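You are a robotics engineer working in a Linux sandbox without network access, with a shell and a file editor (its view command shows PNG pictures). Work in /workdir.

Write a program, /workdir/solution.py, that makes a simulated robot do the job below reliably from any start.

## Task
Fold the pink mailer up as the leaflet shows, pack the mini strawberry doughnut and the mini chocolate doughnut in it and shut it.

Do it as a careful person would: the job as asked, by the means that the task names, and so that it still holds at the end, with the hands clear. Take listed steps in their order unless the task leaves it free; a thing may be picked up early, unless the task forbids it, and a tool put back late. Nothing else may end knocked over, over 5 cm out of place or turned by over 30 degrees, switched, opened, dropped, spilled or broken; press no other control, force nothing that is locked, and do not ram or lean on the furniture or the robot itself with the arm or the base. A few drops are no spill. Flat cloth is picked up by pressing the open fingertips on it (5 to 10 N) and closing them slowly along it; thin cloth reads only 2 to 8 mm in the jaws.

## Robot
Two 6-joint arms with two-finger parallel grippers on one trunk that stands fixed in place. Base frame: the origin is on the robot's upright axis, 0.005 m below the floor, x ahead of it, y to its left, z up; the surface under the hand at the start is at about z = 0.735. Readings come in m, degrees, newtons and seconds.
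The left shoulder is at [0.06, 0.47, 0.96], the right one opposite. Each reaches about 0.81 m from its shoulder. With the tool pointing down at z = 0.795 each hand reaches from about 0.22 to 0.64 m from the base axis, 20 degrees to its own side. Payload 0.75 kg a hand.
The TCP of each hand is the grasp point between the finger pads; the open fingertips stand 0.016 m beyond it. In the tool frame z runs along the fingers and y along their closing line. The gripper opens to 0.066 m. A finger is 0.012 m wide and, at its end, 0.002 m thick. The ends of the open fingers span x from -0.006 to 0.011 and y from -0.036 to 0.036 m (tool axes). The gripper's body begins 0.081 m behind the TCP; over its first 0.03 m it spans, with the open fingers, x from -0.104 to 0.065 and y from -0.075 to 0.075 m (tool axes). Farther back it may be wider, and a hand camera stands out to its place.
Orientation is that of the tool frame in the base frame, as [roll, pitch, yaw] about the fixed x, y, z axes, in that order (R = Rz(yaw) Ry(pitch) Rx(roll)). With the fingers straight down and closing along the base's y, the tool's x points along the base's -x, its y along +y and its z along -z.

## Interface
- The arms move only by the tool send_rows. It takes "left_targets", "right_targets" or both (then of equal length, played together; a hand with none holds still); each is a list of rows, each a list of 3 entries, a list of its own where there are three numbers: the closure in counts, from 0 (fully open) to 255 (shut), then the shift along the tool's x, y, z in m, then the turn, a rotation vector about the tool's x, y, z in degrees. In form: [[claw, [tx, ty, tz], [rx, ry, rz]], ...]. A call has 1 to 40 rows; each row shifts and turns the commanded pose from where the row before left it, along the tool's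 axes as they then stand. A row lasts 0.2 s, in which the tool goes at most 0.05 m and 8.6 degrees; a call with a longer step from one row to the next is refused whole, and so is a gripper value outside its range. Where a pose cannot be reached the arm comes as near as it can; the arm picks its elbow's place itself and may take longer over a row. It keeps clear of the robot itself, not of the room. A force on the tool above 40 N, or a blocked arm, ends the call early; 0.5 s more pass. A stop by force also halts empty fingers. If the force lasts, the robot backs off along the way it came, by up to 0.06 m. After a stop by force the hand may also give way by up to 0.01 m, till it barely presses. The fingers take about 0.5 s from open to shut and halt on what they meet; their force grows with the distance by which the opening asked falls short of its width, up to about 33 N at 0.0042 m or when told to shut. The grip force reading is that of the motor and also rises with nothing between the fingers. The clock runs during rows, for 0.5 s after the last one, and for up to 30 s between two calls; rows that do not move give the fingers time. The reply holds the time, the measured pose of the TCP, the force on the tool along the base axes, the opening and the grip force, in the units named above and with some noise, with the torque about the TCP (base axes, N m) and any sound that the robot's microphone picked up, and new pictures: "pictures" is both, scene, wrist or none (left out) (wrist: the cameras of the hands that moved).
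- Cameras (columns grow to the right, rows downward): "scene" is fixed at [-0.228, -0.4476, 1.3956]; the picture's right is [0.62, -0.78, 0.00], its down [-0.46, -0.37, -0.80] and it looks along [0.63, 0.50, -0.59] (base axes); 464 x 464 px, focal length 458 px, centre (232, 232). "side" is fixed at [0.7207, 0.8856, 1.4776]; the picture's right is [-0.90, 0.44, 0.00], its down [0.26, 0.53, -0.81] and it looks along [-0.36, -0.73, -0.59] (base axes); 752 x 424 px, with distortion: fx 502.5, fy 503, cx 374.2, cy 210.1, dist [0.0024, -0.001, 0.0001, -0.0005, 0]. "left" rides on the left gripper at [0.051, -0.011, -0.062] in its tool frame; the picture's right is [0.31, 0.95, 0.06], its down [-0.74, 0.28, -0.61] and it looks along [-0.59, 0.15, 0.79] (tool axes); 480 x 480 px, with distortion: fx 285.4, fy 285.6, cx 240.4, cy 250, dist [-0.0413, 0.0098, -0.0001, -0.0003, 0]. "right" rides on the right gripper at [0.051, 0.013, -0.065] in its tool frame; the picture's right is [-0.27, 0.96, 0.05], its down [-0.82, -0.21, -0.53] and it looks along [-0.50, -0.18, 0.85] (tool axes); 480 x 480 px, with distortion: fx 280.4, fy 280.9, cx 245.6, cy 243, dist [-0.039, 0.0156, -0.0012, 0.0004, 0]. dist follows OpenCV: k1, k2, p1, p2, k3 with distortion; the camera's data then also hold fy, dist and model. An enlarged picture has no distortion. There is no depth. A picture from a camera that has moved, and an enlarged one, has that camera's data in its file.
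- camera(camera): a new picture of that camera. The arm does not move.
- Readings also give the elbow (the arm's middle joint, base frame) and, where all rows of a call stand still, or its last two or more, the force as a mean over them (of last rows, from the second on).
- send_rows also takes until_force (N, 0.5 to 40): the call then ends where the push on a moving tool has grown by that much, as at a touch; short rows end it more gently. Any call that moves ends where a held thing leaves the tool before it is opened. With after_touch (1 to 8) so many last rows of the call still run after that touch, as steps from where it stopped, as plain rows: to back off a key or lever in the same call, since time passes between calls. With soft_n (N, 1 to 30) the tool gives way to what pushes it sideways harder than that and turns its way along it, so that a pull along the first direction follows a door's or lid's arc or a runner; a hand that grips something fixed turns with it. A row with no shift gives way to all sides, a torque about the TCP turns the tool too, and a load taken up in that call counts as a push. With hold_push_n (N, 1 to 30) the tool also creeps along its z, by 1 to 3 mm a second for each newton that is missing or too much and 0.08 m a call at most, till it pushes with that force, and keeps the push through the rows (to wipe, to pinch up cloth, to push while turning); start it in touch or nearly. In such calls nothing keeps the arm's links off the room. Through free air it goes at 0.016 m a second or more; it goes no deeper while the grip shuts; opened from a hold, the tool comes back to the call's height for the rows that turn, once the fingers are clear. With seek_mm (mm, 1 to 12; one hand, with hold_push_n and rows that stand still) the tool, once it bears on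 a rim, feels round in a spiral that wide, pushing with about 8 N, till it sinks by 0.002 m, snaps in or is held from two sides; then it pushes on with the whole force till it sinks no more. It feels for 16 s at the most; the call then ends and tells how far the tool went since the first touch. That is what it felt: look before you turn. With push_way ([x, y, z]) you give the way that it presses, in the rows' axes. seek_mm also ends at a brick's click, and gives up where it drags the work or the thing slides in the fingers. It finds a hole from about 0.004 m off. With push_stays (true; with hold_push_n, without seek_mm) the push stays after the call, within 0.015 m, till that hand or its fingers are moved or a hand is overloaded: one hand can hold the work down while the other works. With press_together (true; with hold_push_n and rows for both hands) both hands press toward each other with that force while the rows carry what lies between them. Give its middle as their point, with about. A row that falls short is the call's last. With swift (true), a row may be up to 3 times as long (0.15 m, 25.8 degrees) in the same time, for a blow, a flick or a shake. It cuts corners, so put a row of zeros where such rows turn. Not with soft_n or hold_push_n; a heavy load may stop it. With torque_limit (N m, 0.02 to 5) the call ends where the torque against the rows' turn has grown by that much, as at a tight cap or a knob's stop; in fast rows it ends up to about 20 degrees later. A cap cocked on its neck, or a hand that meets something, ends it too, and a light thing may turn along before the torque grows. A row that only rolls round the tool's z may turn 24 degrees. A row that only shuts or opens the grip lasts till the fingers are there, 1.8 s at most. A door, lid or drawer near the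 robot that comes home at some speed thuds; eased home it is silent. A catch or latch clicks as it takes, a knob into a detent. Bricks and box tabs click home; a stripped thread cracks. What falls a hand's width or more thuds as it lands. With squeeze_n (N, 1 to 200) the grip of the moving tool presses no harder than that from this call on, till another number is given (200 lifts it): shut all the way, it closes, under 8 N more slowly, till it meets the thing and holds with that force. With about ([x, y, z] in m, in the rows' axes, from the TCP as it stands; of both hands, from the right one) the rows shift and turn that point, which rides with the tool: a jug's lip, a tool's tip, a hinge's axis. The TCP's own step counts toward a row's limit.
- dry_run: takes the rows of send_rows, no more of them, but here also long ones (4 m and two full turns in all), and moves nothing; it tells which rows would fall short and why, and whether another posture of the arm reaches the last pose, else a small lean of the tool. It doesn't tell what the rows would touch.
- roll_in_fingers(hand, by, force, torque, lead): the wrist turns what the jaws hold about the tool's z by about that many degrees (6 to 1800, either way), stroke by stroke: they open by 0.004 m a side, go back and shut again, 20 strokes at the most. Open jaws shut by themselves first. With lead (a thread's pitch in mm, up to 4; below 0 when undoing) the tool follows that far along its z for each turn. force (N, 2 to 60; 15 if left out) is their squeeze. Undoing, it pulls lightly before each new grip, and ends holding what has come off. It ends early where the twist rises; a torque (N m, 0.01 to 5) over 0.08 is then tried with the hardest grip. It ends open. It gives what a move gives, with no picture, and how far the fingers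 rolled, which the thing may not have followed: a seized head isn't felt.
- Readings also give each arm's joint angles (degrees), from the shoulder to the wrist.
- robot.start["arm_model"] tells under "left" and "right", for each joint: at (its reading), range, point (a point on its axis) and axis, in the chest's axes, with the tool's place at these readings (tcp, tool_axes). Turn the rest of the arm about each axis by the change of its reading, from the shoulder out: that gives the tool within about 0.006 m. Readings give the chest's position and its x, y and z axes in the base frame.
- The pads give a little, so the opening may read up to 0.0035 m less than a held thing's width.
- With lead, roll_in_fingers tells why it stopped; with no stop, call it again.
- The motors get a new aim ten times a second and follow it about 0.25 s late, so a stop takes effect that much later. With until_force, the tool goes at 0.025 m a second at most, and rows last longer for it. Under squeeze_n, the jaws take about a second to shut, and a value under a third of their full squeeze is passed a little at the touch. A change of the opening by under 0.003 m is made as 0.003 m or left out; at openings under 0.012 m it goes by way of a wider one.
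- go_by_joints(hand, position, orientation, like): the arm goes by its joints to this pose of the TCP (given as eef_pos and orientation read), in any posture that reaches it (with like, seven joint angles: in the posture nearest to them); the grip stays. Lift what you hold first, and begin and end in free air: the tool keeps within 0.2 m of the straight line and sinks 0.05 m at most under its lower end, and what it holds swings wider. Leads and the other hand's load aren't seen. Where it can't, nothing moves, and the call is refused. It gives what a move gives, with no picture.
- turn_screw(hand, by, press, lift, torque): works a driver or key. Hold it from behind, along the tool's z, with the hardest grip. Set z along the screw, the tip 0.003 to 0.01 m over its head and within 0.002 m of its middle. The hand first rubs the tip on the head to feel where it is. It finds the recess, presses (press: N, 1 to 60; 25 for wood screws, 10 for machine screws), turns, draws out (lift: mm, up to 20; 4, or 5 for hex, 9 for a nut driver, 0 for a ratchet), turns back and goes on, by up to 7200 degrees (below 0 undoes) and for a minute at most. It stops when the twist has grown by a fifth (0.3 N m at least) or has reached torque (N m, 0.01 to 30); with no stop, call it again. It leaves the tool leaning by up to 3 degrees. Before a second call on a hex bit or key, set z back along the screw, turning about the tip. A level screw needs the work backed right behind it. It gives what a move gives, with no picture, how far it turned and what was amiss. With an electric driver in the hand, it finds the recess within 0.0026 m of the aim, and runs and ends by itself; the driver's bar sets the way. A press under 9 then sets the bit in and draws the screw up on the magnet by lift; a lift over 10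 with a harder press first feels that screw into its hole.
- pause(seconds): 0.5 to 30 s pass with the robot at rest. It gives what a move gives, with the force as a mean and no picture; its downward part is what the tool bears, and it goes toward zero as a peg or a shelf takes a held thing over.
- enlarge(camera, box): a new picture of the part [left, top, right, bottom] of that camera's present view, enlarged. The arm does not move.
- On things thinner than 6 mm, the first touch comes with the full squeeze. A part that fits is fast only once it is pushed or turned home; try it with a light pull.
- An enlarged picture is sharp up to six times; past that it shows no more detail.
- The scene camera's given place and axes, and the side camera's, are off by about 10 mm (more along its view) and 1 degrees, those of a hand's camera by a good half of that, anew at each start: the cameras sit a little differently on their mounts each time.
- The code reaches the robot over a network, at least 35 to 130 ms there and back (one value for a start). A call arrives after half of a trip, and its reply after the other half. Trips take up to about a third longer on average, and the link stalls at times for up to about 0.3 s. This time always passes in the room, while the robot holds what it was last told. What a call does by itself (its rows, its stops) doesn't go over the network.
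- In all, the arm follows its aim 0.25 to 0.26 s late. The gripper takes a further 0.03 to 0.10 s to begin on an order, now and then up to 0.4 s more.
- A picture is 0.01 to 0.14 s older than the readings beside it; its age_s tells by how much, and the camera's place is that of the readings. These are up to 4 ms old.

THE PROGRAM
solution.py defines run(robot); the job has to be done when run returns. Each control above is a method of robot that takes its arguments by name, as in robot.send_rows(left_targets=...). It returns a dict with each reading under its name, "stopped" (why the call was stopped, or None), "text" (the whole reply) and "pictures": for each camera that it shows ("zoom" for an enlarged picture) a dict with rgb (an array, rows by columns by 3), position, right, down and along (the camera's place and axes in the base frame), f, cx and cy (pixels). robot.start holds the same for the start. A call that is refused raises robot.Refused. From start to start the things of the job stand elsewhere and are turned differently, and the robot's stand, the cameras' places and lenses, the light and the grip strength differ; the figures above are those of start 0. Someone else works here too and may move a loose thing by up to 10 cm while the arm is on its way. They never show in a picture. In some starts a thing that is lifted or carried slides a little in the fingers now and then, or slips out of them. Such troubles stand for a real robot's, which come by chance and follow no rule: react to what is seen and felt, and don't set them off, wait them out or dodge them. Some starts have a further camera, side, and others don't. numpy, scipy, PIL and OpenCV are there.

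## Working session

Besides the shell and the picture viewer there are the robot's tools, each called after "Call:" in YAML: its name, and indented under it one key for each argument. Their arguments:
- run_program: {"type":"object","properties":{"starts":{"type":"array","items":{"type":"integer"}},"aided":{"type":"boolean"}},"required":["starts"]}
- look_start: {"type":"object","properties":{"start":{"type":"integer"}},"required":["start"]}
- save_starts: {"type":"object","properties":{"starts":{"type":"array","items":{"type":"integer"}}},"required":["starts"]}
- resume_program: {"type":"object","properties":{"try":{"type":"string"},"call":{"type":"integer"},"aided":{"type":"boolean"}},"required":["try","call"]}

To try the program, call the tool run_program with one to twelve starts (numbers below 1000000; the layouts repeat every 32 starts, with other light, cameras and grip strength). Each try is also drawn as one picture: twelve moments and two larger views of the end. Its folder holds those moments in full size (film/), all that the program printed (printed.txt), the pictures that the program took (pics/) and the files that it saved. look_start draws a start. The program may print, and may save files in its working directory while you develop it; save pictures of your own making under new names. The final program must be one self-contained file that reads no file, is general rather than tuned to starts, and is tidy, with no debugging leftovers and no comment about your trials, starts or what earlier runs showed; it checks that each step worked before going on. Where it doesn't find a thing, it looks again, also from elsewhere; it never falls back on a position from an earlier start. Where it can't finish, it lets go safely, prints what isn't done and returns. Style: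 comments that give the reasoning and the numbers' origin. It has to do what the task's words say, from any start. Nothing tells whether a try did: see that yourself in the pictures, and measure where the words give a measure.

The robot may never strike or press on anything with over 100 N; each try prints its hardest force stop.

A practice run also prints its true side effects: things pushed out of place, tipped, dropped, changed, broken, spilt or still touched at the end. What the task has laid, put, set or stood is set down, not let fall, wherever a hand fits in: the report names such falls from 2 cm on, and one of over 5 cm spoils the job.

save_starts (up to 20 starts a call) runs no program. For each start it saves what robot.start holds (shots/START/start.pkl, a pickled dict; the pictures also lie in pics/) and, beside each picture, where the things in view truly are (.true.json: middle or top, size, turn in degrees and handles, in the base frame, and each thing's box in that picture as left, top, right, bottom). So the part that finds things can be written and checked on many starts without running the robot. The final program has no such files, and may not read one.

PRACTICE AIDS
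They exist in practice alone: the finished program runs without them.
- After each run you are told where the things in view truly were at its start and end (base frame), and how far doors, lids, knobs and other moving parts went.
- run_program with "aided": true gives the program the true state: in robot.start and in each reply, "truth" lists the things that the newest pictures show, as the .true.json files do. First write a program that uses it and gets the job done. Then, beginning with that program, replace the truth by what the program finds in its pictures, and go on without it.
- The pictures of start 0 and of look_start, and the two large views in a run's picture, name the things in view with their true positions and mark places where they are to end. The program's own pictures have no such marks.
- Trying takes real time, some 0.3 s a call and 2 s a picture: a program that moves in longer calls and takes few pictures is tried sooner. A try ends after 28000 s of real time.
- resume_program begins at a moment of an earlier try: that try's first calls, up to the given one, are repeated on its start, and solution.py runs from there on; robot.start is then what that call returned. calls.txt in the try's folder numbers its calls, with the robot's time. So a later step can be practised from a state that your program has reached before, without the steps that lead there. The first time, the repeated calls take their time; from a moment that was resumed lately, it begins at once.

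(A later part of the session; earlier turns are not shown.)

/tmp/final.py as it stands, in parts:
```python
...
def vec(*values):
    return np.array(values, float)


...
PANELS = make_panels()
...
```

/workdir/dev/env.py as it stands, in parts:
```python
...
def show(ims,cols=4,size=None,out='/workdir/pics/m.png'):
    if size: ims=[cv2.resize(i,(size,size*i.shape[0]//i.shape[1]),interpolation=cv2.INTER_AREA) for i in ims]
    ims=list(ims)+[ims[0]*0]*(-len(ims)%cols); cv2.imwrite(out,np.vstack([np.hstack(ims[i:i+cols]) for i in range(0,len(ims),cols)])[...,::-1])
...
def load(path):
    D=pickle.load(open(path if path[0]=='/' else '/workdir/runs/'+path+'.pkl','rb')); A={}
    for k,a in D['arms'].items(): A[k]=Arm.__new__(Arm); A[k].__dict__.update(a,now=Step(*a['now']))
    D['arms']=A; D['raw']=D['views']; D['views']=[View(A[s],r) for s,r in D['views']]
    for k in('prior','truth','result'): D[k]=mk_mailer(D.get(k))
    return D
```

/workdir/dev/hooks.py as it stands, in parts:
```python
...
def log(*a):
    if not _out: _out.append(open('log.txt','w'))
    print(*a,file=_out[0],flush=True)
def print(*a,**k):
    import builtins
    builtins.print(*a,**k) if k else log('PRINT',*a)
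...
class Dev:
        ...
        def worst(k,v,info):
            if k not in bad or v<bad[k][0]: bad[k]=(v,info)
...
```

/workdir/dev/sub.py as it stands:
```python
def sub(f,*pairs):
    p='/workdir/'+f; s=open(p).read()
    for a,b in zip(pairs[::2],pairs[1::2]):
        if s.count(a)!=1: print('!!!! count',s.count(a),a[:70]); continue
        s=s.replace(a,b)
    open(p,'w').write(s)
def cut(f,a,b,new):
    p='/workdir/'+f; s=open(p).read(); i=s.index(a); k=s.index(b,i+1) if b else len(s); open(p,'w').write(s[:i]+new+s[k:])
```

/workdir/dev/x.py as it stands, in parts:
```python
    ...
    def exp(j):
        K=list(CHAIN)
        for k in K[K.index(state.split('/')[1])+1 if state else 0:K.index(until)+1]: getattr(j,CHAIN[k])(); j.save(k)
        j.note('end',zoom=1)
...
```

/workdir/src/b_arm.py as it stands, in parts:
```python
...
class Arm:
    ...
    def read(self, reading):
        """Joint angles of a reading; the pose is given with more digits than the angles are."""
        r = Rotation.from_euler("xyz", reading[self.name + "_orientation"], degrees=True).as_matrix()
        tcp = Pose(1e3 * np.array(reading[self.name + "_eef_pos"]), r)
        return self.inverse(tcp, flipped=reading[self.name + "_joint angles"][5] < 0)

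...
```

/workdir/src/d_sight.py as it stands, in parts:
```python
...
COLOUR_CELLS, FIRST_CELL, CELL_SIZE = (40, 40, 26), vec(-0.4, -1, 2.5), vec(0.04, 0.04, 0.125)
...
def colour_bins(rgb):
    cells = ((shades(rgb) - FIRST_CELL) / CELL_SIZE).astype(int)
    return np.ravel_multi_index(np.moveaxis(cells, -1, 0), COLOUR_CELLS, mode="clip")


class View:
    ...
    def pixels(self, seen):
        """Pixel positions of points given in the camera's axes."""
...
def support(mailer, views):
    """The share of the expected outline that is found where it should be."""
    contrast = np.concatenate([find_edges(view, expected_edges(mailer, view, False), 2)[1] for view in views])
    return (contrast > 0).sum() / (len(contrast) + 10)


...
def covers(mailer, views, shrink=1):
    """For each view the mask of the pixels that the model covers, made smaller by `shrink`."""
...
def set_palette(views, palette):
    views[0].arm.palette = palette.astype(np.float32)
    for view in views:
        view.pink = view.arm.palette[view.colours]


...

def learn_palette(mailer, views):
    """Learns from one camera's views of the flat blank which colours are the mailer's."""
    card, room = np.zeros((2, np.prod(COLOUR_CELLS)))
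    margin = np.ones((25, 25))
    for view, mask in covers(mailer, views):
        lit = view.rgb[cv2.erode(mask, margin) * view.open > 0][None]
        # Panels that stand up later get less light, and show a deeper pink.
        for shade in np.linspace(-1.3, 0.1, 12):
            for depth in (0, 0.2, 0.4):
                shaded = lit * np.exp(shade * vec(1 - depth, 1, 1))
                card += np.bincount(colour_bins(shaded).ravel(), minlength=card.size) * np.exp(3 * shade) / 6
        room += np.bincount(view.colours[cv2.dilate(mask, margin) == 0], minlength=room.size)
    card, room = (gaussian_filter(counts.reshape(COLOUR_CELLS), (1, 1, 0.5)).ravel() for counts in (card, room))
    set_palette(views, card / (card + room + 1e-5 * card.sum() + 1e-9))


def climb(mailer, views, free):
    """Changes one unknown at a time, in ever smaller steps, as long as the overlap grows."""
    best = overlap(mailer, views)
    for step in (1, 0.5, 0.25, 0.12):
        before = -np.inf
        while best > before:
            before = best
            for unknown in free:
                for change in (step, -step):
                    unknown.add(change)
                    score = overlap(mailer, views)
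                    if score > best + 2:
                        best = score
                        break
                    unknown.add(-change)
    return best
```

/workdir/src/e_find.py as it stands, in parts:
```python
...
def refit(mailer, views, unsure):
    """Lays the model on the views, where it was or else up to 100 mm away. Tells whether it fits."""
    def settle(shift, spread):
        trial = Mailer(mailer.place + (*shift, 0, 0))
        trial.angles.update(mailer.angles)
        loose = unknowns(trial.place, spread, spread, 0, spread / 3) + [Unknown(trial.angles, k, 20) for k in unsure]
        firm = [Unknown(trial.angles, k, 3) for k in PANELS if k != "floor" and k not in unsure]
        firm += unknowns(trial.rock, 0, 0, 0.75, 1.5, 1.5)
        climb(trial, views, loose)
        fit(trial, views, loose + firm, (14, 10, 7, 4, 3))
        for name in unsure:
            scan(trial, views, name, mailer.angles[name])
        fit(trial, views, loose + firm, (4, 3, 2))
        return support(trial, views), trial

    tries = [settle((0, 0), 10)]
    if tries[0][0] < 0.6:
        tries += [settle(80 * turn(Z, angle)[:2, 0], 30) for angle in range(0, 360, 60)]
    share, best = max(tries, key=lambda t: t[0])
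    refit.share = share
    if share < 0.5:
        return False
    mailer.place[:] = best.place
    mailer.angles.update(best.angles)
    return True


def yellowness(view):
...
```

View /workdir/pics/m.png

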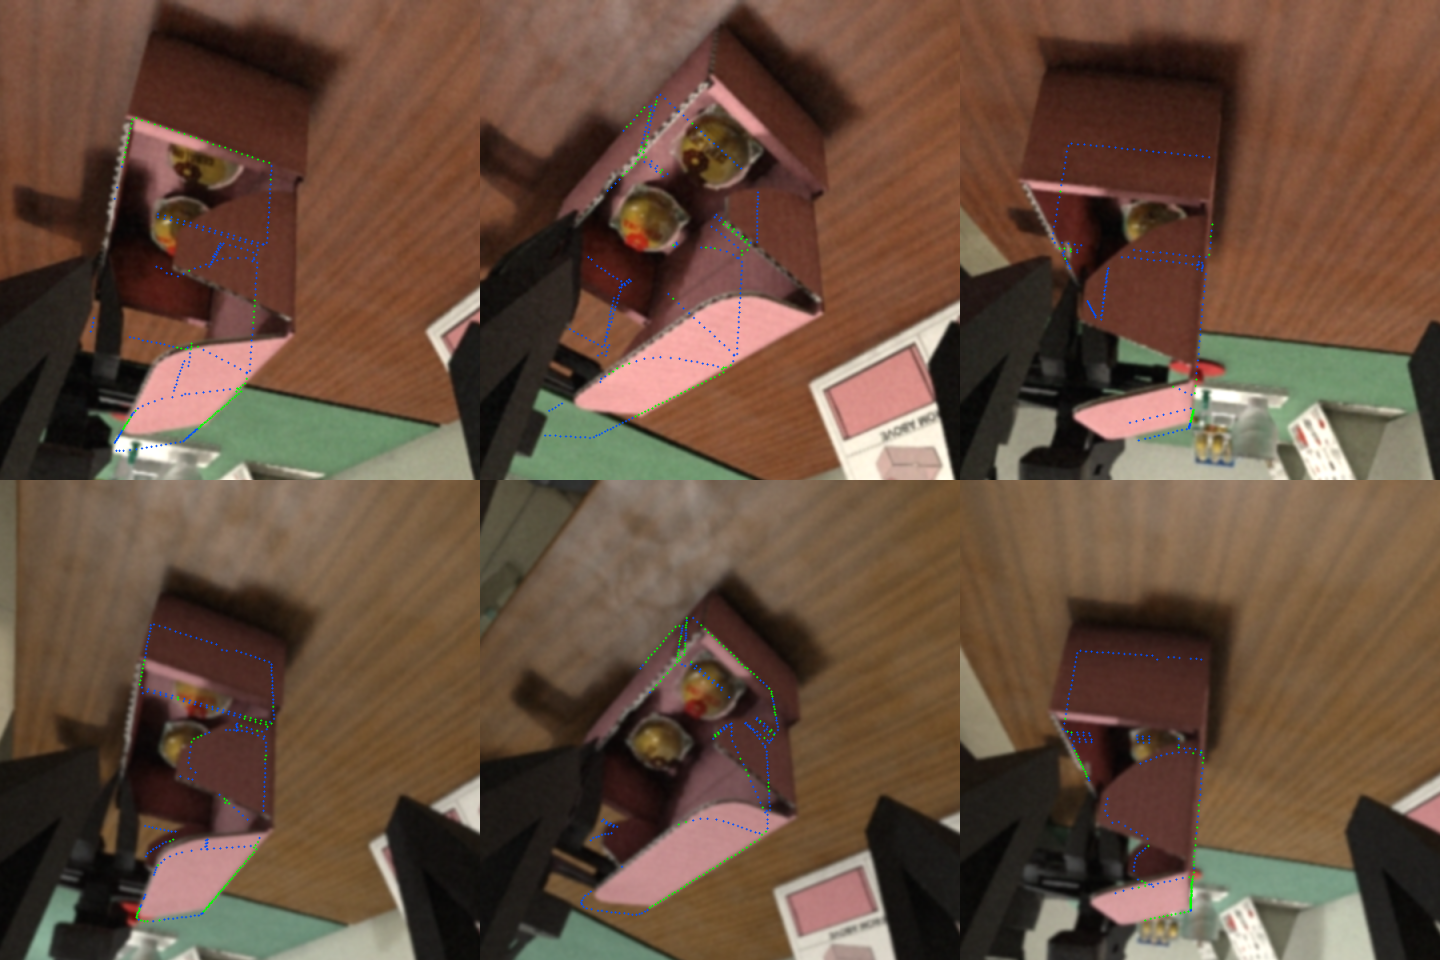

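```bash
cd /workdir && sed -n 110,206p src/e_find.py; grep -n "palette" src/b_arm.py; OMP_NUM_THREADS=1 python3 - <<'E'
exec(open('dev/env.py').read())
ims=[]
for p in ('073_start49/see_0678','073_start64/see_0761','073_start76/see_0592'):
    D=load(p)
    v=D['views'][0]; ims.append(np.dstack([(255*v.pink*v.open).astype('u1')]*3))
show(ims,3,360)
E
```

```text
def yellowness(view):
    red, green, blue = view.rgb.transpose(2, 0, 1)
    return np.minimum(red, 1.25 * green) - blue


def whiteness(view):
    darker = view.rgb[..., :2].min(2)
    return np.clip((darker - 85) / 60, 0, 1) * (1 - view.pink)


def find_leaflet(mailer, views):
    """The frame of the leaflet's foot, x into it: a white band 420 mm long with the table before and beside it."""
    middle, best = mailer.frame()(BLANK_MIDDLE), (0.25, None)
    table = from_above(views, table_grid(middle, (700, 700), 5), whiteness)
    for yaw in range(-50, 51, 2):
        frame = Pose(middle, turn(Z, yaw))
        grid = frame(table_grid((310, 0, 0), (190, 500), 5))
        white = sample(table, (grid - middle + 700)[..., 1::-1] / 5)
        band, patch = cv2.blur(white, (84, 3)), cv2.blur(white, (6, 3))
        beside = np.roll(patch, 49, 1) + np.roll(patch, -49, 1)
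        score = (band - np.roll(band, 3, 0) - 0.25 * beside)[3:, 49:-49]
        if score.max() > best[0]:
            best = score.max(), Pose(grid[3:, 49:-49].reshape(-1, 3)[score.argmax()], frame.r) * Pose(-7.5 * X)
    if not best[1]:
        raise Trouble("the leaflet is not found")
    return best[1]


def find_table_sides(views, leaflet):
    """Where the table ends to the right and to the left, along the leaflet's y: two steps in hue, 800 mm apart."""
    grid = leaflet(table_grid((-170, 0, 0), (160, 600), 4))
    bare = from_above(views, grid, lambda view: 1 - view.pink) > 0.7
    hue = np.dstack([from_above(views, grid, lambda view: np.log(view.rgb[..., c] / view.rgb[..., 1])) for c in (0, 2)])
    ys = np.linspace(-600, 600, bare.shape[1])
    alike = np.linalg.norm(hue - np.median(hue[bare & (np.abs(ys) < 290)], axis=0), axis=2) < 0.15
    rise = gaussian_filter1d((alike & bare).sum(0) / (bare.sum(0) + 1), 3, order=1)
    right = ys[np.argmax(rise[:-200] - rise[200:])]
    return right, right + 800


def doughnut_spots(mailer, views, leaflet):
    """Yellow spots of a doughnut's size on the table round the mailer, the clearest first."""
    cell, middle = 4, mailer.frame()(BLANK_MIDDLE)
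    grid = table_grid((450, 0, middle[2] + 20), (300, 600), cell)
    yellow = cv2.morphologyEx(from_above(views, grid, yellowness), cv2.MORPH_CLOSE, np.ones((4, 4)))
    yellow = cv2.GaussianBlur(yellow, (0, 0), 8 / cell)
    around = [np.roll(yellow, np.rint(48 / cell * turn(Z, a)[:2, 0]).astype(int), (0, 1)) for a in range(0, 360, 30)]
    score = yellow - np.sort(around, 0)[-2]
    score[np.linalg.norm(grid - middle, axis=2) > 540] = 0
    if mailer.angles["front"] > 45:
        score[(np.abs(mailer.frame().inverse()(grid))[..., :2] < (FLOOR_U, FLOOR_V)).all(2)] = 0
    behind = leaflet.inverse()(grid)
    score[(behind[..., 0] > 0) & (np.abs(behind[..., 1]) < 210 + behind[..., 0])] = 0
    peaks = (score == cv2.dilate(score, np.ones((15, 15)))) & (score > 8)
    return [spot - 20 * Z for spot in grid[peaks][np.argsort(-score[peaks])]]


Doughnut = namedtuple("Doughnut", "p yaw")  # the middle of its foot, and the way to a flat side of its pack


def warmth(red, green, blue):
    return red - blue


def lack_of_blue(red, green, blue):
    """Tells dough and chocolate from the card, however dark it is in the box."""
    return 100 * np.log(green / blue)


def paleness(red, green, blue):
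    return np.log(blue**2 / red)


def measure_doughnut(views, near, cue=warmth, least=0.3):
    """The doughnut within 30 mm of a point, from close views; None if no rim shows as clearly as `least` (of 1).

    Seen from above it is a disc of 25 mm radius, 18 mm over the table. The pale corners
    of its square pack stand out from it, 5 mm lower, to a radius of 35 mm.
    """
    def seen(points, measure):
        return np.mean([sample(measure(*view.rgb.transpose(2, 0, 1)), view.project(points)) for view in views], axis=0)

    grid = table_grid(near + 18 * Z, (60, 60), 1)
    slopes = np.stack(np.gradient(cv2.GaussianBlur(seen(grid, cue), (0, 0), 1)), -1)
    slopes /= np.linalg.norm(slopes, axis=2, keepdims=True) + 4
    offset = table_grid((0, 0, 0), (30, 30), 1)[..., :2].astype(np.float32)
    radius = np.linalg.norm(offset, axis=2, keepdims=True) + 1e-9
    ring = np.exp(-0.5 * (radius - 24.5)**2)
    score = -cv2.matchTemplate(slopes, ring * offset / radius, cv2.TM_CCORR) / ring.sum()
    centre = grid[30:-30, 30:-30].reshape(-1, 3)[score.argmax()]
    spokes = centre - 5 * Z + np.array([[turn(Z, a)[:, 0] * r for r in range(29, 42)] for a in range(0, 360, 3)])
    pale = seen(spokes, paleness)
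    corner = np.clip(pale[:, :5].mean(1) - pale[:, -4:].mean(1), 0, 0.5).reshape(4, -1).mean(0)
    yaw = 45 + 3.0 * gaussian_filter1d(corner, 2, mode="wrap").argmax()
    return Doughnut(centre - 18 * Z, yaw) if score.max() > least else None
43:        self.palette = None  # for each colour in this hand's pictures, how likely it is the mailer's
```

View /workdir/pics/m.png

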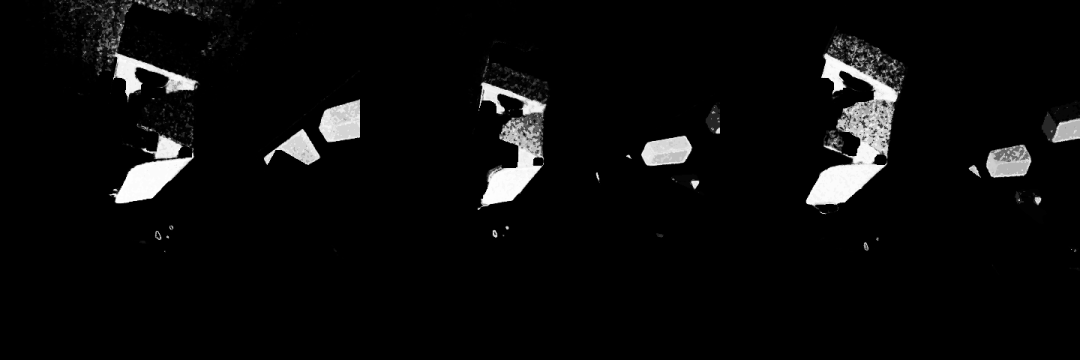

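```bash
cd /workdir && sed -n 120,200p dev/hooks.py | cut -c1-260; cat dev/sub.py; sed -n 25,50p src/b_arm.py
```

```text
        super().choose_place(); log('place',s.place[:2],'side',s.side,'table',s.rig.table_sides[0],'flat',s.flat_place()[0].round())
    def see(s,*unsure,**kw):
        if s.mock():
            for a in s.rig.arms.values():
                if a not in s.at_work: s.watch(a)
            return
        import sys; tag=sys._getframe(1+(sys._getframe(1).f_code.co_name=='see_unmoved')).f_code.co_name; px=s.rig.robot; prior=cp(s.mailer); s.taken=[]; err=None
        try: super().see(*unsure,**kw)
        except Trouble as e: err=e
        t=s.truth() if s.aided() else None; fresh=[k for n,k in TN.items() if 'pink mailer '+n in px.fresh]
        s.dump('see',prior=prior.__dict__,unsure=unsure,kw=kw,truth=t and t.__dict__,fresh=fresh,tag=tag)
        if t:
            d=(s.mailer.place-t.place)[[0,1,3]]; da={k:s.mailer.angles[k]-t.angles[k] for k in fresh}
            log('%s#%d %.2f'%(tag,px.n,refit.share),fmt(t,px,s.shown),'ERR',d if abs(d).max()>1.2 else '',*['%s%+.0f'%(short(k),v) for k,v in da.items() if abs(v)>(4 if k[0] not in('top','inner') else 15)])
            s.shown.update({k:v for k,v in t.angles.items() if abs(v-s.shown[k])>=1.5})
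            if s.RESCUE:
                if err or abs(d).max()>3: s.mailer.place[:]=t.place; log('  RESCUED')
                s.mailer.angles.update({k:t.angles[k] for k,v in da.items() if abs(v)>4}); return
        else: log('%s#%d %.2f'%(tag,px.n,refit.share),fmt(s.mailer,None,getattr(s,'shown',None)),*['%s=%.0f'%(short(k),s.mailer.angles[k]) for k in unsure if 0]); s.shown=dict(s.mailer.angles)
        if err: raise err
    def save(s,name):
        px=s.rig.robot
        if s.mock(): return
        d=dict(s.__dict__,taken=[],at_work=[a.side for a in s.at_work]); d['rig']=({k:dict(a.__dict__,now=tuple(a.now)) for k,a in s.rig.arms.items()},s.rig.leaflet and s.rig.leaflet.__dict__); d['table_sides']=s.rig.table_sides
        for k in('mailer','tm'):
            if k in d: d[k]=d[k].__dict__
        for k in('doughnuts','packed'): d[k]=[tuple(x) for x in d[k]]
        pickle.dump((d,px.n,px.T),open(name+'.pkl','wb')); log('SAVED',name,px.n)
def make_job(robot,state=None):
    mock=type(robot).__name__=='Mock'; px=robot if mock else Proxy(robot); px.mock=mock
    s=type('J',(Dev,Plan),{})(px); s.taken=[]
    if state:
        d,px.n,px.T=pickle.load(open('/workdir/runs/'+state+'.pkl','rb')); px.fresh=set(); arms,L=d.pop('rig'); s.rig.leaflet=L and Pose(**L); s.rig.table_sides=d.pop('table_sides')
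        for k,a in arms.items(): s.rig.arms[k].__dict__.update(a,now=Step(*a['now']))
        for k in('mailer','tm'):
            if k in d: m=Mailer((0,0,0,0)); m.__dict__.update(d[k]); d[k]=m
        for k in('doughnuts','packed'): d[k]=[Doughnut(*x) for x in d[k]]
        d['at_work']={s.rig.arms[k] for k in d['at_work']}; s.__dict__.update(d)
    else: s.fixed={k:v for k,v in robot.start['pictures'].items() if k in('scene','side')}
    if not mock or not robot.check: return s
    play=s.rig.play; last={a:a.now.q for a in s.rig.arms.values()}
    def checked(paths,**kw):
        import sys
        f=sys._getframe(1); free=f.f_code.co_name!='move'
        while f.f_code.co_name in('move','travel','shift','checked_sync','approach','watch','withdraw','see'): f=f.f_back
        tag='%s:%d'%(f.f_code.co_name,f.f_lineno); bad={}
        def worst(k,v,info):
            if k not in bad or v<bad[k][0]: bad[k]=(v,info)
        for arm,path in paths.items():
            o=s.rig.arms[-arm.side]; ob=o.tip(o.now.q).inverse()
            for st in path[::-2]:
                P,N=hand_cloud(st.width); W=arm.tip(st.q)(P); z=W[:,2]-s.mailer.place[2]; z[:36]=99
                if z.min()<4: worst('table',z.min(),N[z.argmin()])
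                d=np.maximum(W[:,0]-168,W[:,2]-833)
                if d.min()<15: worst('platform',d.min(),N[d.argmin()])
                if abs(st.q[4])<.2: worst('singular',abs(np.degrees(st.q[4])),'')
                k=P[:,2]<(-20 if free else -70); k&=free|~np.char.startswith(N,'fing')
                for n,d in card_dist(s.mailer,W[k]).items():
                    if d.min()<6 and (free or short(n) in('lid','flap','Lw','Rw')): worst('card',d.min(),short(n)+'/'+N[k][d.argmin()])
                L=ob(W)
                for n,B in HBOX.items():
                    B=np.array(B); d=np.maximum(B[:,0]-L,L-B[:,1]).max(1)
                    if d.min()<8 and o not in paths: worst('hands',d.min(),N[d.argmin()]+'/'+n)
        for arm,path in paths.items(): last[arm]=path[-1].q
        for k,(v,i) in bad.items(): log('!!',tag,arm.name,k,'%.0f'%v,i)
        if not kw.pop('dry',0): return play(paths,**kw)
    s.rig.play=checked
    return s
def dev_run(fn,robot,state=None):
    try: fn(make_job(robot,state))
    except Exception as e: log(' < '.join('%s:%d'%(f.name,f.lineno) for f in traceback.extract_tb(e.__traceback__)[:0:-1]),repr(e))
def sub(f,*pairs):
    p='/workdir/'+f; s=open(p).read()
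    for a,b in zip(pairs[::2],pairs[1::2]):
        if s.count(a)!=1: print('!!!! count',s.count(a),a[:70]); continue
        s=s.replace(a,b)
    open(p,'w').write(s)
def cut(f,a,b,new):
    p='/workdir/'+f; s=open(p).read(); i=s.index(a); k=s.index(b,i+1) if b else len(s); open(p,'w').write(s[:i]+new+s[k:])
PLATE_FRONT, PLATE_LOW, PLATE_TOP = 168, 785, 833

# Ways round an obstacle for the left hand, shortest first.
DETOURS = sorted((vec(*d) for d in product((0, -60, -120, 60), (0, 70, 140), (0, 50, 110))), key=np.linalg.norm)

Step = namedtuple("Step", "q width force")


class Arm:
    """Kinematics of one arm, its errors, and what it was last told."""

    def __init__(self, name, reading):
        self.name = name
        self.side = 1 if name == "left" else -1
        self.shoulder = vec(60, 470 * self.side, 960.2)
        self.q_error = np.zeros(6)  # true joint angles less the read ones
        self.base_error = np.zeros(3)
        self.camera_error = np.zeros(6)
        self.palette = None  # for each colour in this hand's pictures, how likely it is the mailer's
        self.now = Step(self.read(reading), 1e3 * reading[name + "_width"], np.zeros(3))
        self.loaded = False  # whether it holds a doughnut
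        self.command = self.now.q
        self.last_moved = self.now.q
        self.heading = np.zeros(6)  # the way in which each joint last moved

    def links(self, q):
```

```bash
cd /workdir && python3 - <<'E'
exec(open('dev/sub.py').read())
sub('src/b_arm.py','''        self.palette = None  # for each colour in this hand's pictures, how likely it is the mailer's
''','''        self.colour_counts = None  # how often each colour has shown in this hand's pictures, on and beside the mailer
        self.palette = None  # for each colour, how likely it is the mailer's
''')
cut('src/d_sight.py','def learn_palette','def climb','''def update_palette(views):
    card, room = (gaussian_filter(counts.reshape(COLOUR_CELLS), (1, 1, 0.5)).ravel()
                  for counts in views[0].arm.colour_counts)
    set_palette(views, card / (card + room + 1e-5 * card.sum() + 1e-9))


def on_and_beside(mailer, views, margin):
    """For each view the pixels that lie on the mailer, and those beside it, by a margin in pixels."""
    patch = np.ones((2 * margin + 1, 2 * margin + 1))
    for view, mask in covers(mailer, views):
        yield view, cv2.erode(mask, patch) * view.open > 0, cv2.dilate(mask, patch) == 0


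def learn_palette(mailer, views):
    """Learns from one camera's views of the flat blank which colours are the mailer's."""
    card, room = views[0].arm.colour_counts = np.zeros((2, np.prod(COLOUR_CELLS)))
    for view, on, beside in on_and_beside(mailer, views, 12):
        lit = view.rgb[on]
        # Panels that stand up later get less light, and show a deeper pink.
        for shade, depth in product(np.linspace(-1.3, 0.1, 12), (0, 0.2, 0.4)):
            shaded = lit * np.exp(shade * vec(1 - depth, 1, 1))
            card += np.bincount(colour_bins(shaded), minlength=card.size) * np.exp(3 * shade) / 6
        room += np.bincount(view.colours[beside], minlength=room.size)
    update_palette(views)


def extend_palette(mailer, views):
    """Adds the colours that the panels show as they stand now: turned from the light, they are darker than foreseen."""
    for view, *parts in on_and_beside(mailer, views, 4):
        for counts, part in zip(view.arm.colour_counts, parts):
            counts += np.bincount(view.colours[part], minlength=counts.size)
        update_palette([view])


''')
sub('src/e_find.py','''    mailer.angles.update(best.angles)
    return True''','''    mailer.angles.update(best.angles)
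    if share > 0.7:
        extend_palette(best, views)
    return True''')
E
cat > dev/rp.py <<'E'
exec(open('/workdir/dev/env.py').read())
# replays the see dumps of runs with the learning palette
def short(k): return k if isinstance(k,str) else 'LR'[k[1]<0]+{'front ear':'fe','back ear':'be','outer':'o','top':'t','inner':'i','wing':'w'}[k[0]]
ims=[]
for run in sys.argv[1:]:
    C={}; out=[]; old=[]; new=[]; worst=(9,None)
    rec={int(l.split('#')[1].split()[0]):float(l.split()[1]) for l in open('/workdir/runs/%s/log.txt'%run) if l[0]!=' ' and '#' in l}
    for f in sorted(glob.glob('/workdir/runs/%s/see_*'%run)+glob.glob('/workdir/runs/%s/cal_*'%run),key=lambda f:f[-8:]):
        D=load(f); n=int(f[-8:-4])
        if '/cal_' in f:
            for k,a in D['arms'].items():
                learn_palette(D['result'],[v for v in D['views'] if v.arm is a and support(D['result'],[v])>.6]); C[k]=a.colour_counts
            continue
        for v in D['views']: v.arm.colour_counts=C[v.arm.side]; update_palette([v])
        m=D['prior']; per=2-len(D['at_work'])
        for k in range(per,len(D['views'])+1,per):
            if refit(m,D['views'][:k],D['unsure']): break
        r=D['result']; d=(m.place-r.place)[[0,1,3]]; da=['%s%+.0f'%(short(k),m.angles[k]-r.angles[k]) for k in PANELS if abs(m.angles[k]-r.angles[k])>3]
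        old.append(rec[n]); new.append(refit.share)
        if rec[n]<worst[0]: worst=(rec[n],D['views'][0])
        if abs(d).max()>1.5 or da or min(rec[n],refit.share)<.7: out.append('#%d %.2f>%.2f %s %s'%(n,rec[n],refit.share,d.round(1) if abs(d).max()>1.5 else '',' '.join(da)))
    print(run,'mean %.3f>%.3f'%(np.mean(old),np.mean(new)),'; '.join(out),flush=True)
    v=worst[1]; ims.append(np.dstack([(255*v.pink*v.open).astype('u1')]*3))
show(ims,3,360,out='/workdir/pics/rp_%s.png'%sys.argv[1])
E
export OMP_NUM_THREADS=1; (time python3 dev/rp.py 073_start49 073_start64 073_start76 073_start79 073_start74 073_start53) > /tmp/a.txt 2>&1 & python3 dev/rp.py 073_start67 073_start73 073_start80 073_start89 073_start90 073_start92 > /tmp/b.txt 2>&1; wait; cat /tmp/a.txt /tmp/b.txt
```

```text
073_start49 mean 0.829>0.864 #503 0.82>0.86  Ro-4; #599 0.67>0.76  front+4 Lo-5; #647 0.66>0.81  Ro-6; #660 0.63>0.74  ; #678 0.31>0.81  Lw+6; #687 0.78>0.88  lid+3; #741 0.79>0.85 [-0.9 -2.3 -0.1] 
073_start64 mean 0.826>0.871 #585 0.82>0.84  Ri+15; #639 0.79>0.88 [ 0.4 -3.6 -0.4] flap+3 Lt+4 Li+4; #737 0.82>0.91 [ 0.3 -1.9 -0.3] Lt+3; #743 0.58>0.78  ; #761 0.45>0.81  Lw+6 Lo+5; #776 0.61>0.87 [4.6 2.4 0.3] ; #791 0.52>0.71 [ 4.5  5.2 -0. ] lid-6; #801 0.81>0.90 [ 0.3  2.7 -0.1] flap-4 Lo+3
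073_start76 mean 0.835>0.863 #556 0.80>0.84  Lo+6; #567 0.66>0.86  Lo+6; #580 0.62>0.80  Lo+6; #592 0.58>0.81 [ 0.4  3.2 -0.1] lid+4
073_start79 mean 0.855>0.859 #454 0.83>0.86  Rt+4; #459 0.86>0.89  front-3; #526 0.69>0.68  ; #534 0.84>0.87  front+3; #545 0.89>0.79  Ro+6; #583 0.69>0.77  Ro-3; #602 0.82>0.84  Ro+6; #621 0.77>0.68 [ 0.2  2.1 -0. ] lid-3 Lo+3; #631 0.88>0.90 [-0.2  3.   0.1] lid-3
073_start74 mean 0.841>0.851 #617 0.68>0.73  flap+4; #627 0.79>0.80 [ 0.2 -2.5 -0.4] Rt-4; #638 0.83>0.92  Ro-6
073_start53 mean 0.856>0.859 #600 0.91>0.89  Ro-4; #604 0.87>0.86  Lo-5; #619 0.68>0.76  Lo-5; #629 0.77>0.83  Lo-3

real	1m27.990s
user	1m26.688s
sys	0m0.722s
073_start67 mean 0.869>0.868 #480 0.90>0.88  Lo+5 Lt-3; #709 0.89>0.92  flap+5
073_start73 mean 0.851>0.856 #519 0.82>0.83  flap+4; #537 0.82>0.88  front+4 Lo+6; #639 0.82>0.83  Ro+6
073_start80 mean 0.863>0.866 #285 0.84>0.82  Rfe-4; #484 0.85>0.89  front+3; #625 0.91>0.95  Ro+6; #654 0.89>0.91  Lo-4
073_start89 mean 0.847>0.848 #544 0.82>0.84  Rw-7; #607 0.76>0.69  ; #644 0.82>0.75  Lo+4; #655 0.83>0.82  Lo+5; #680 0.85>0.89  Ro+6
073_start90 mean 0.833>0.848 #553 0.85>0.91 [-0.3 -2.8  0.1] ; #621 0.70>0.81  Lo+6; #642 0.77>0.82  Lo-6
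073_start92 mean 0.856>0.864 #576 0.82>0.83  Rt-4 Ri-9; #678 0.76>0.86  Ro+4; #680 0.76>0.78 [-0.6  3.2 -0.2] flap+3; #688 0.88>0.92  flap+3; #737 0.80>0.77  Ro-3; #749 0.79>0.82  Ro-5; #760 0.76>0.83 [-6.1 -1.2 -0.3] lid+4 Lo-7
```

```bash
cd /workdir && export OMP_NUM_THREADS=1; python3 dev/rp.py 070_start33 070_start38 070_start40 070_start45 070_start50 070_start51 070_start55 070_start56 070_start59 070_start62 > /tmp/a.txt 2>&1 &
sed -e "s/r=D\['result'\]; d=/r=D['truth']; EO.append(abs(D['result'].place-r.place)[[0,1,3]]); EN.append(abs(m.place-r.place)[[0,1,3]]); d=/" -e "s/^ims=\[\]/ims=[];EO=[];EN=[]/" -e "s/,'; '.join(out),flush/,np.percentile(EO,(50,90,99),axis=0).T.ravel(),np.percentile(EN,(50,90,99),axis=0).T.ravel(),flush/" dev/rp.py > /tmp/rp2.py;  python3 /tmp/rp2.py 068_start5 068_start14 068_start22 068_start29 068_start7 068_start11 068_start20 068_start31 > /tmp/b.txt 2>&1; wait; cut -c1-500 /tmp/a.txt; tail -1 /tmp/b.txt
```

```text
070_start33 mean 0.837>0.854 #260 0.84>0.84  Rfe-3; #420 0.88>0.88  Lo+5; #523 0.69>0.76 [ 0.2  2.4 -0. ] Lo+6; #608 0.79>0.85  flap+3; #650 0.80>0.84  lid-4
070_start38 mean 0.806>0.813 #518 0.76>0.75  Lfe-5 Rfe-4 Rbe+3 Rt-4 Ri+10; #643 0.61>0.62  ; #685 0.65>0.66  ; #694 0.74>0.79  front+8 Lfe+8 Lbe+11 Lt-16 Li+13 Rt-22 Ri-15
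070_start40 mean 0.837>0.840 #455 0.75>0.77  Ri+14; #553 0.78>0.80  Lt+40 Li-32
070_start45 mean 0.841>0.862 #507 0.79>0.82  Lo+4; #554 0.82>0.88  front+4 Lo+6; #592 0.65>0.84  Lo+6; #639 0.77>0.82  Lw+4; #681 0.75>0.80  flap+5
070_start50 mean 0.860>0.866 #548 0.79>0.84  Ri-3; #580 0.80>0.84  Ri-6
070_start51 mean 0.846>0.854 #427 0.83>0.85  Lo-5 Lt+3 Rt+3; #505 0.83>0.86  front+3 Lt+3
070_start55 mean 0.821>0.823 #658 0.75>0.81 [0.8 2.7 0.7] 
070_start56 mean 0.852>0.851 #497 0.83>0.84  front+5 Lfe+5 Rbe+10 Ri-30; #654 0.83>0.86 [ 1.6 -0.  -0.1] 
070_start59 mean 0.863>0.878 #481 0.87>0.89 [-0.4  2.8  0.2] Lo+6 Lt-4; #486 0.74>0.83  Lo+6; #593 0.75>0.82 [-3.1 -0.3 -0.1] Lo+6
070_start62 mean 0.816>0.820 #476 0.76>0.84  front+4; #515 0.68>0.71  ; #541 0.70>0.69  ; #573 0.67>0.68  ; #580 0.72>0.69  ; #625 0.66>0.69  Lo-3
IndexError: list index out of range
```

View /workdir/pics/rp_073_start49.png

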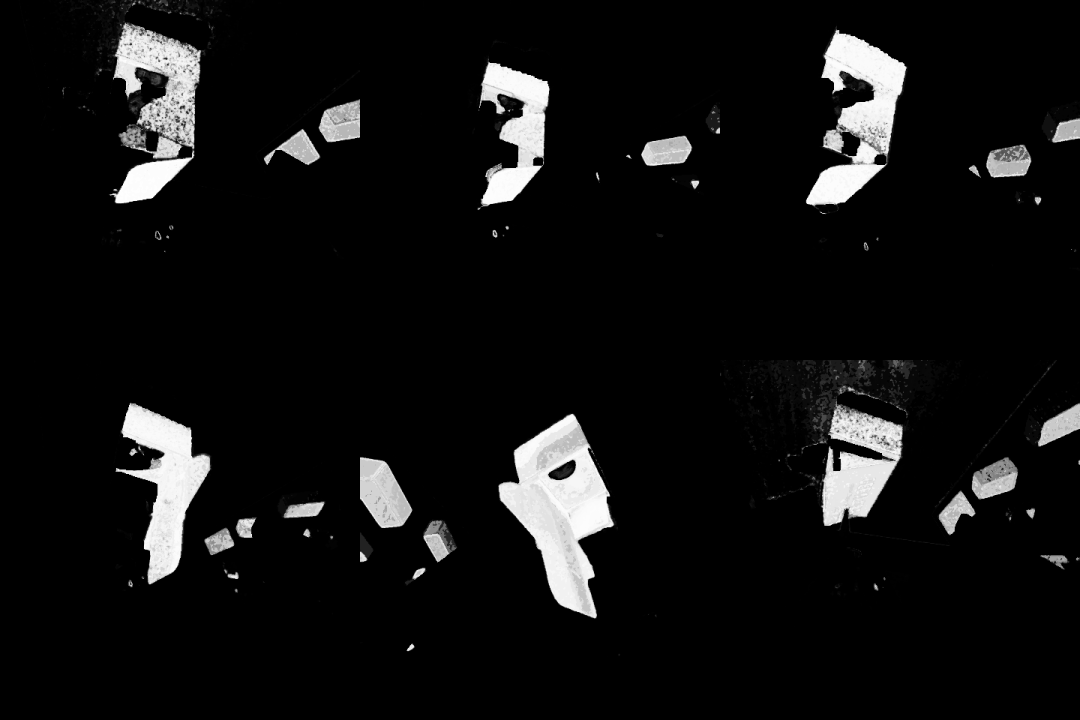

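```bash
cd /workdir && export OMP_NUM_THREADS=1; tail -5 /tmp/b.txt | cut -c1-250
```

```text
    ~~~~~~~~~~~~~^^^^^^^^^^^^^^^^^^^^^^^^^^^^^^^^^^^^^^^^^^^^^^^^^^^^^^^^^^^^^^^^^^^^^^^^^^^^^^^^^^^
  File "/workdir/src/d_sight.py", line 301, in learn_palette
    card, room = views[0].arm.colour_counts = np.zeros((2, np.prod(COLOUR_CELLS)))
                 ~~~~~^^^
IndexError: list index out of range
```

```bash
cd /workdir && export OMP_NUM_THREADS=1; sed -i "s/^                learn_palette(D\['result'\],\[v for v in D\['views'\] if v.arm is a and/                learn_palette(D['result'],[v for v in D['views'] if v.arm is a]); learn_palette(D['result'],[v for v in D['views'] if v.arm is a and/" /tmp/rp2.py; sed 's/^ims=/extend_palette=lambda *a:0\nims=/' /tmp/rp2.py > /tmp/rp3.py; R="068_start5 068_start14 068_start22 068_start29 068_start7 068_start11 068_start20 068_start31"; python3 /tmp/rp2.py $R > /tmp/b.txt 2>&1 & python3 /tmp/rp3.py $R > /tmp/a.txt 2>&1; wait; tail -1 /tmp/a.txt;  tail -1 /tmp/b.txt
```

```text
IndexError: list index out of range
IndexError: list index out of range
```

```bash
cd /workdir && export OMP_NUM_THREADS=1; head -12 /tmp/b.txt | cut -c1-250; ls runs/068_start5/cal_* runs/068_start14/cal_* runs/068_start22/cal_*
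```

```text
068_start5 mean 0.835>0.835 [0.36 0.97 1.64 0.27 1.01 2.83 0.14 0.48 0.58] [0.3  1.12 1.64 0.26 1.11 2.44 0.14 0.47 0.66]
Traceback (most recent call last):
  File "/tmp/rp2.py", line 12, in <module>
    learn_palette(D['result'],[v for v in D['views'] if v.arm is a]); learn_palette(D['result'],[v for v in D['views'] if v.arm is a and support(D['result'],[v])>.6]); C[k]=a.colour_counts
                                                                      ~~~~~~~~~~~~~^^^^^^^^^^^^^^^^^^^^^^^^^^^^^^^^^^^^^^^^^^^^^^^^^^^^^^^^^^^^^^^^^^^^^^^^^^^^^^^^^^^
  File "/workdir/src/d_sight.py", line 301, in learn_palette
    card, room = views[0].arm.colour_counts = np.zeros((2, np.prod(COLOUR_CELLS)))
                 ~~~~~^^^
IndexError: list index out of range
runs/068_start14/cal_0081.pkl
runs/068_start14/cal_0162.pkl
runs/068_start14/cal_0261.pkl
runs/068_start22/cal_0096.pkl
runs/068_start5/cal_0102.pkl
```

```bash
cd /workdir && export OMP_NUM_THREADS=1; R=$(for s in 5 22 29 7 11 20 31 1 2 4 18; do [ $(ls runs/068_start$s/cal_* | wc -l) = 1 ] && echo 068_start$s; done); echo $R; python3 /tmp/rp2.py $R > /tmp/b.txt 2>&1 & python3 /tmp/rp3.py $R > /tmp/a.txt 2>&1; wait; tail -1 /tmp/a.txt;  tail -1 /tmp/b.txt
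```

```text
068_start5 068_start22 068_start29 068_start7 068_start11 068_start20 068_start31 068_start1 068_start2 068_start4
068_start4 mean 0.877>0.878 [0.38 1.66 3.55 0.57 1.84 3.3  0.11 0.42 0.91] [0.38 1.61 3.55 0.58 1.71 3.03 0.11 0.4  0.91]
068_start4 mean 0.877>0.881 [0.38 1.66 3.55 0.57 1.84 3.3  0.11 0.42 0.91] [0.35 1.46 2.74 0.55 1.53 3.16 0.11 0.43 0.86]
```

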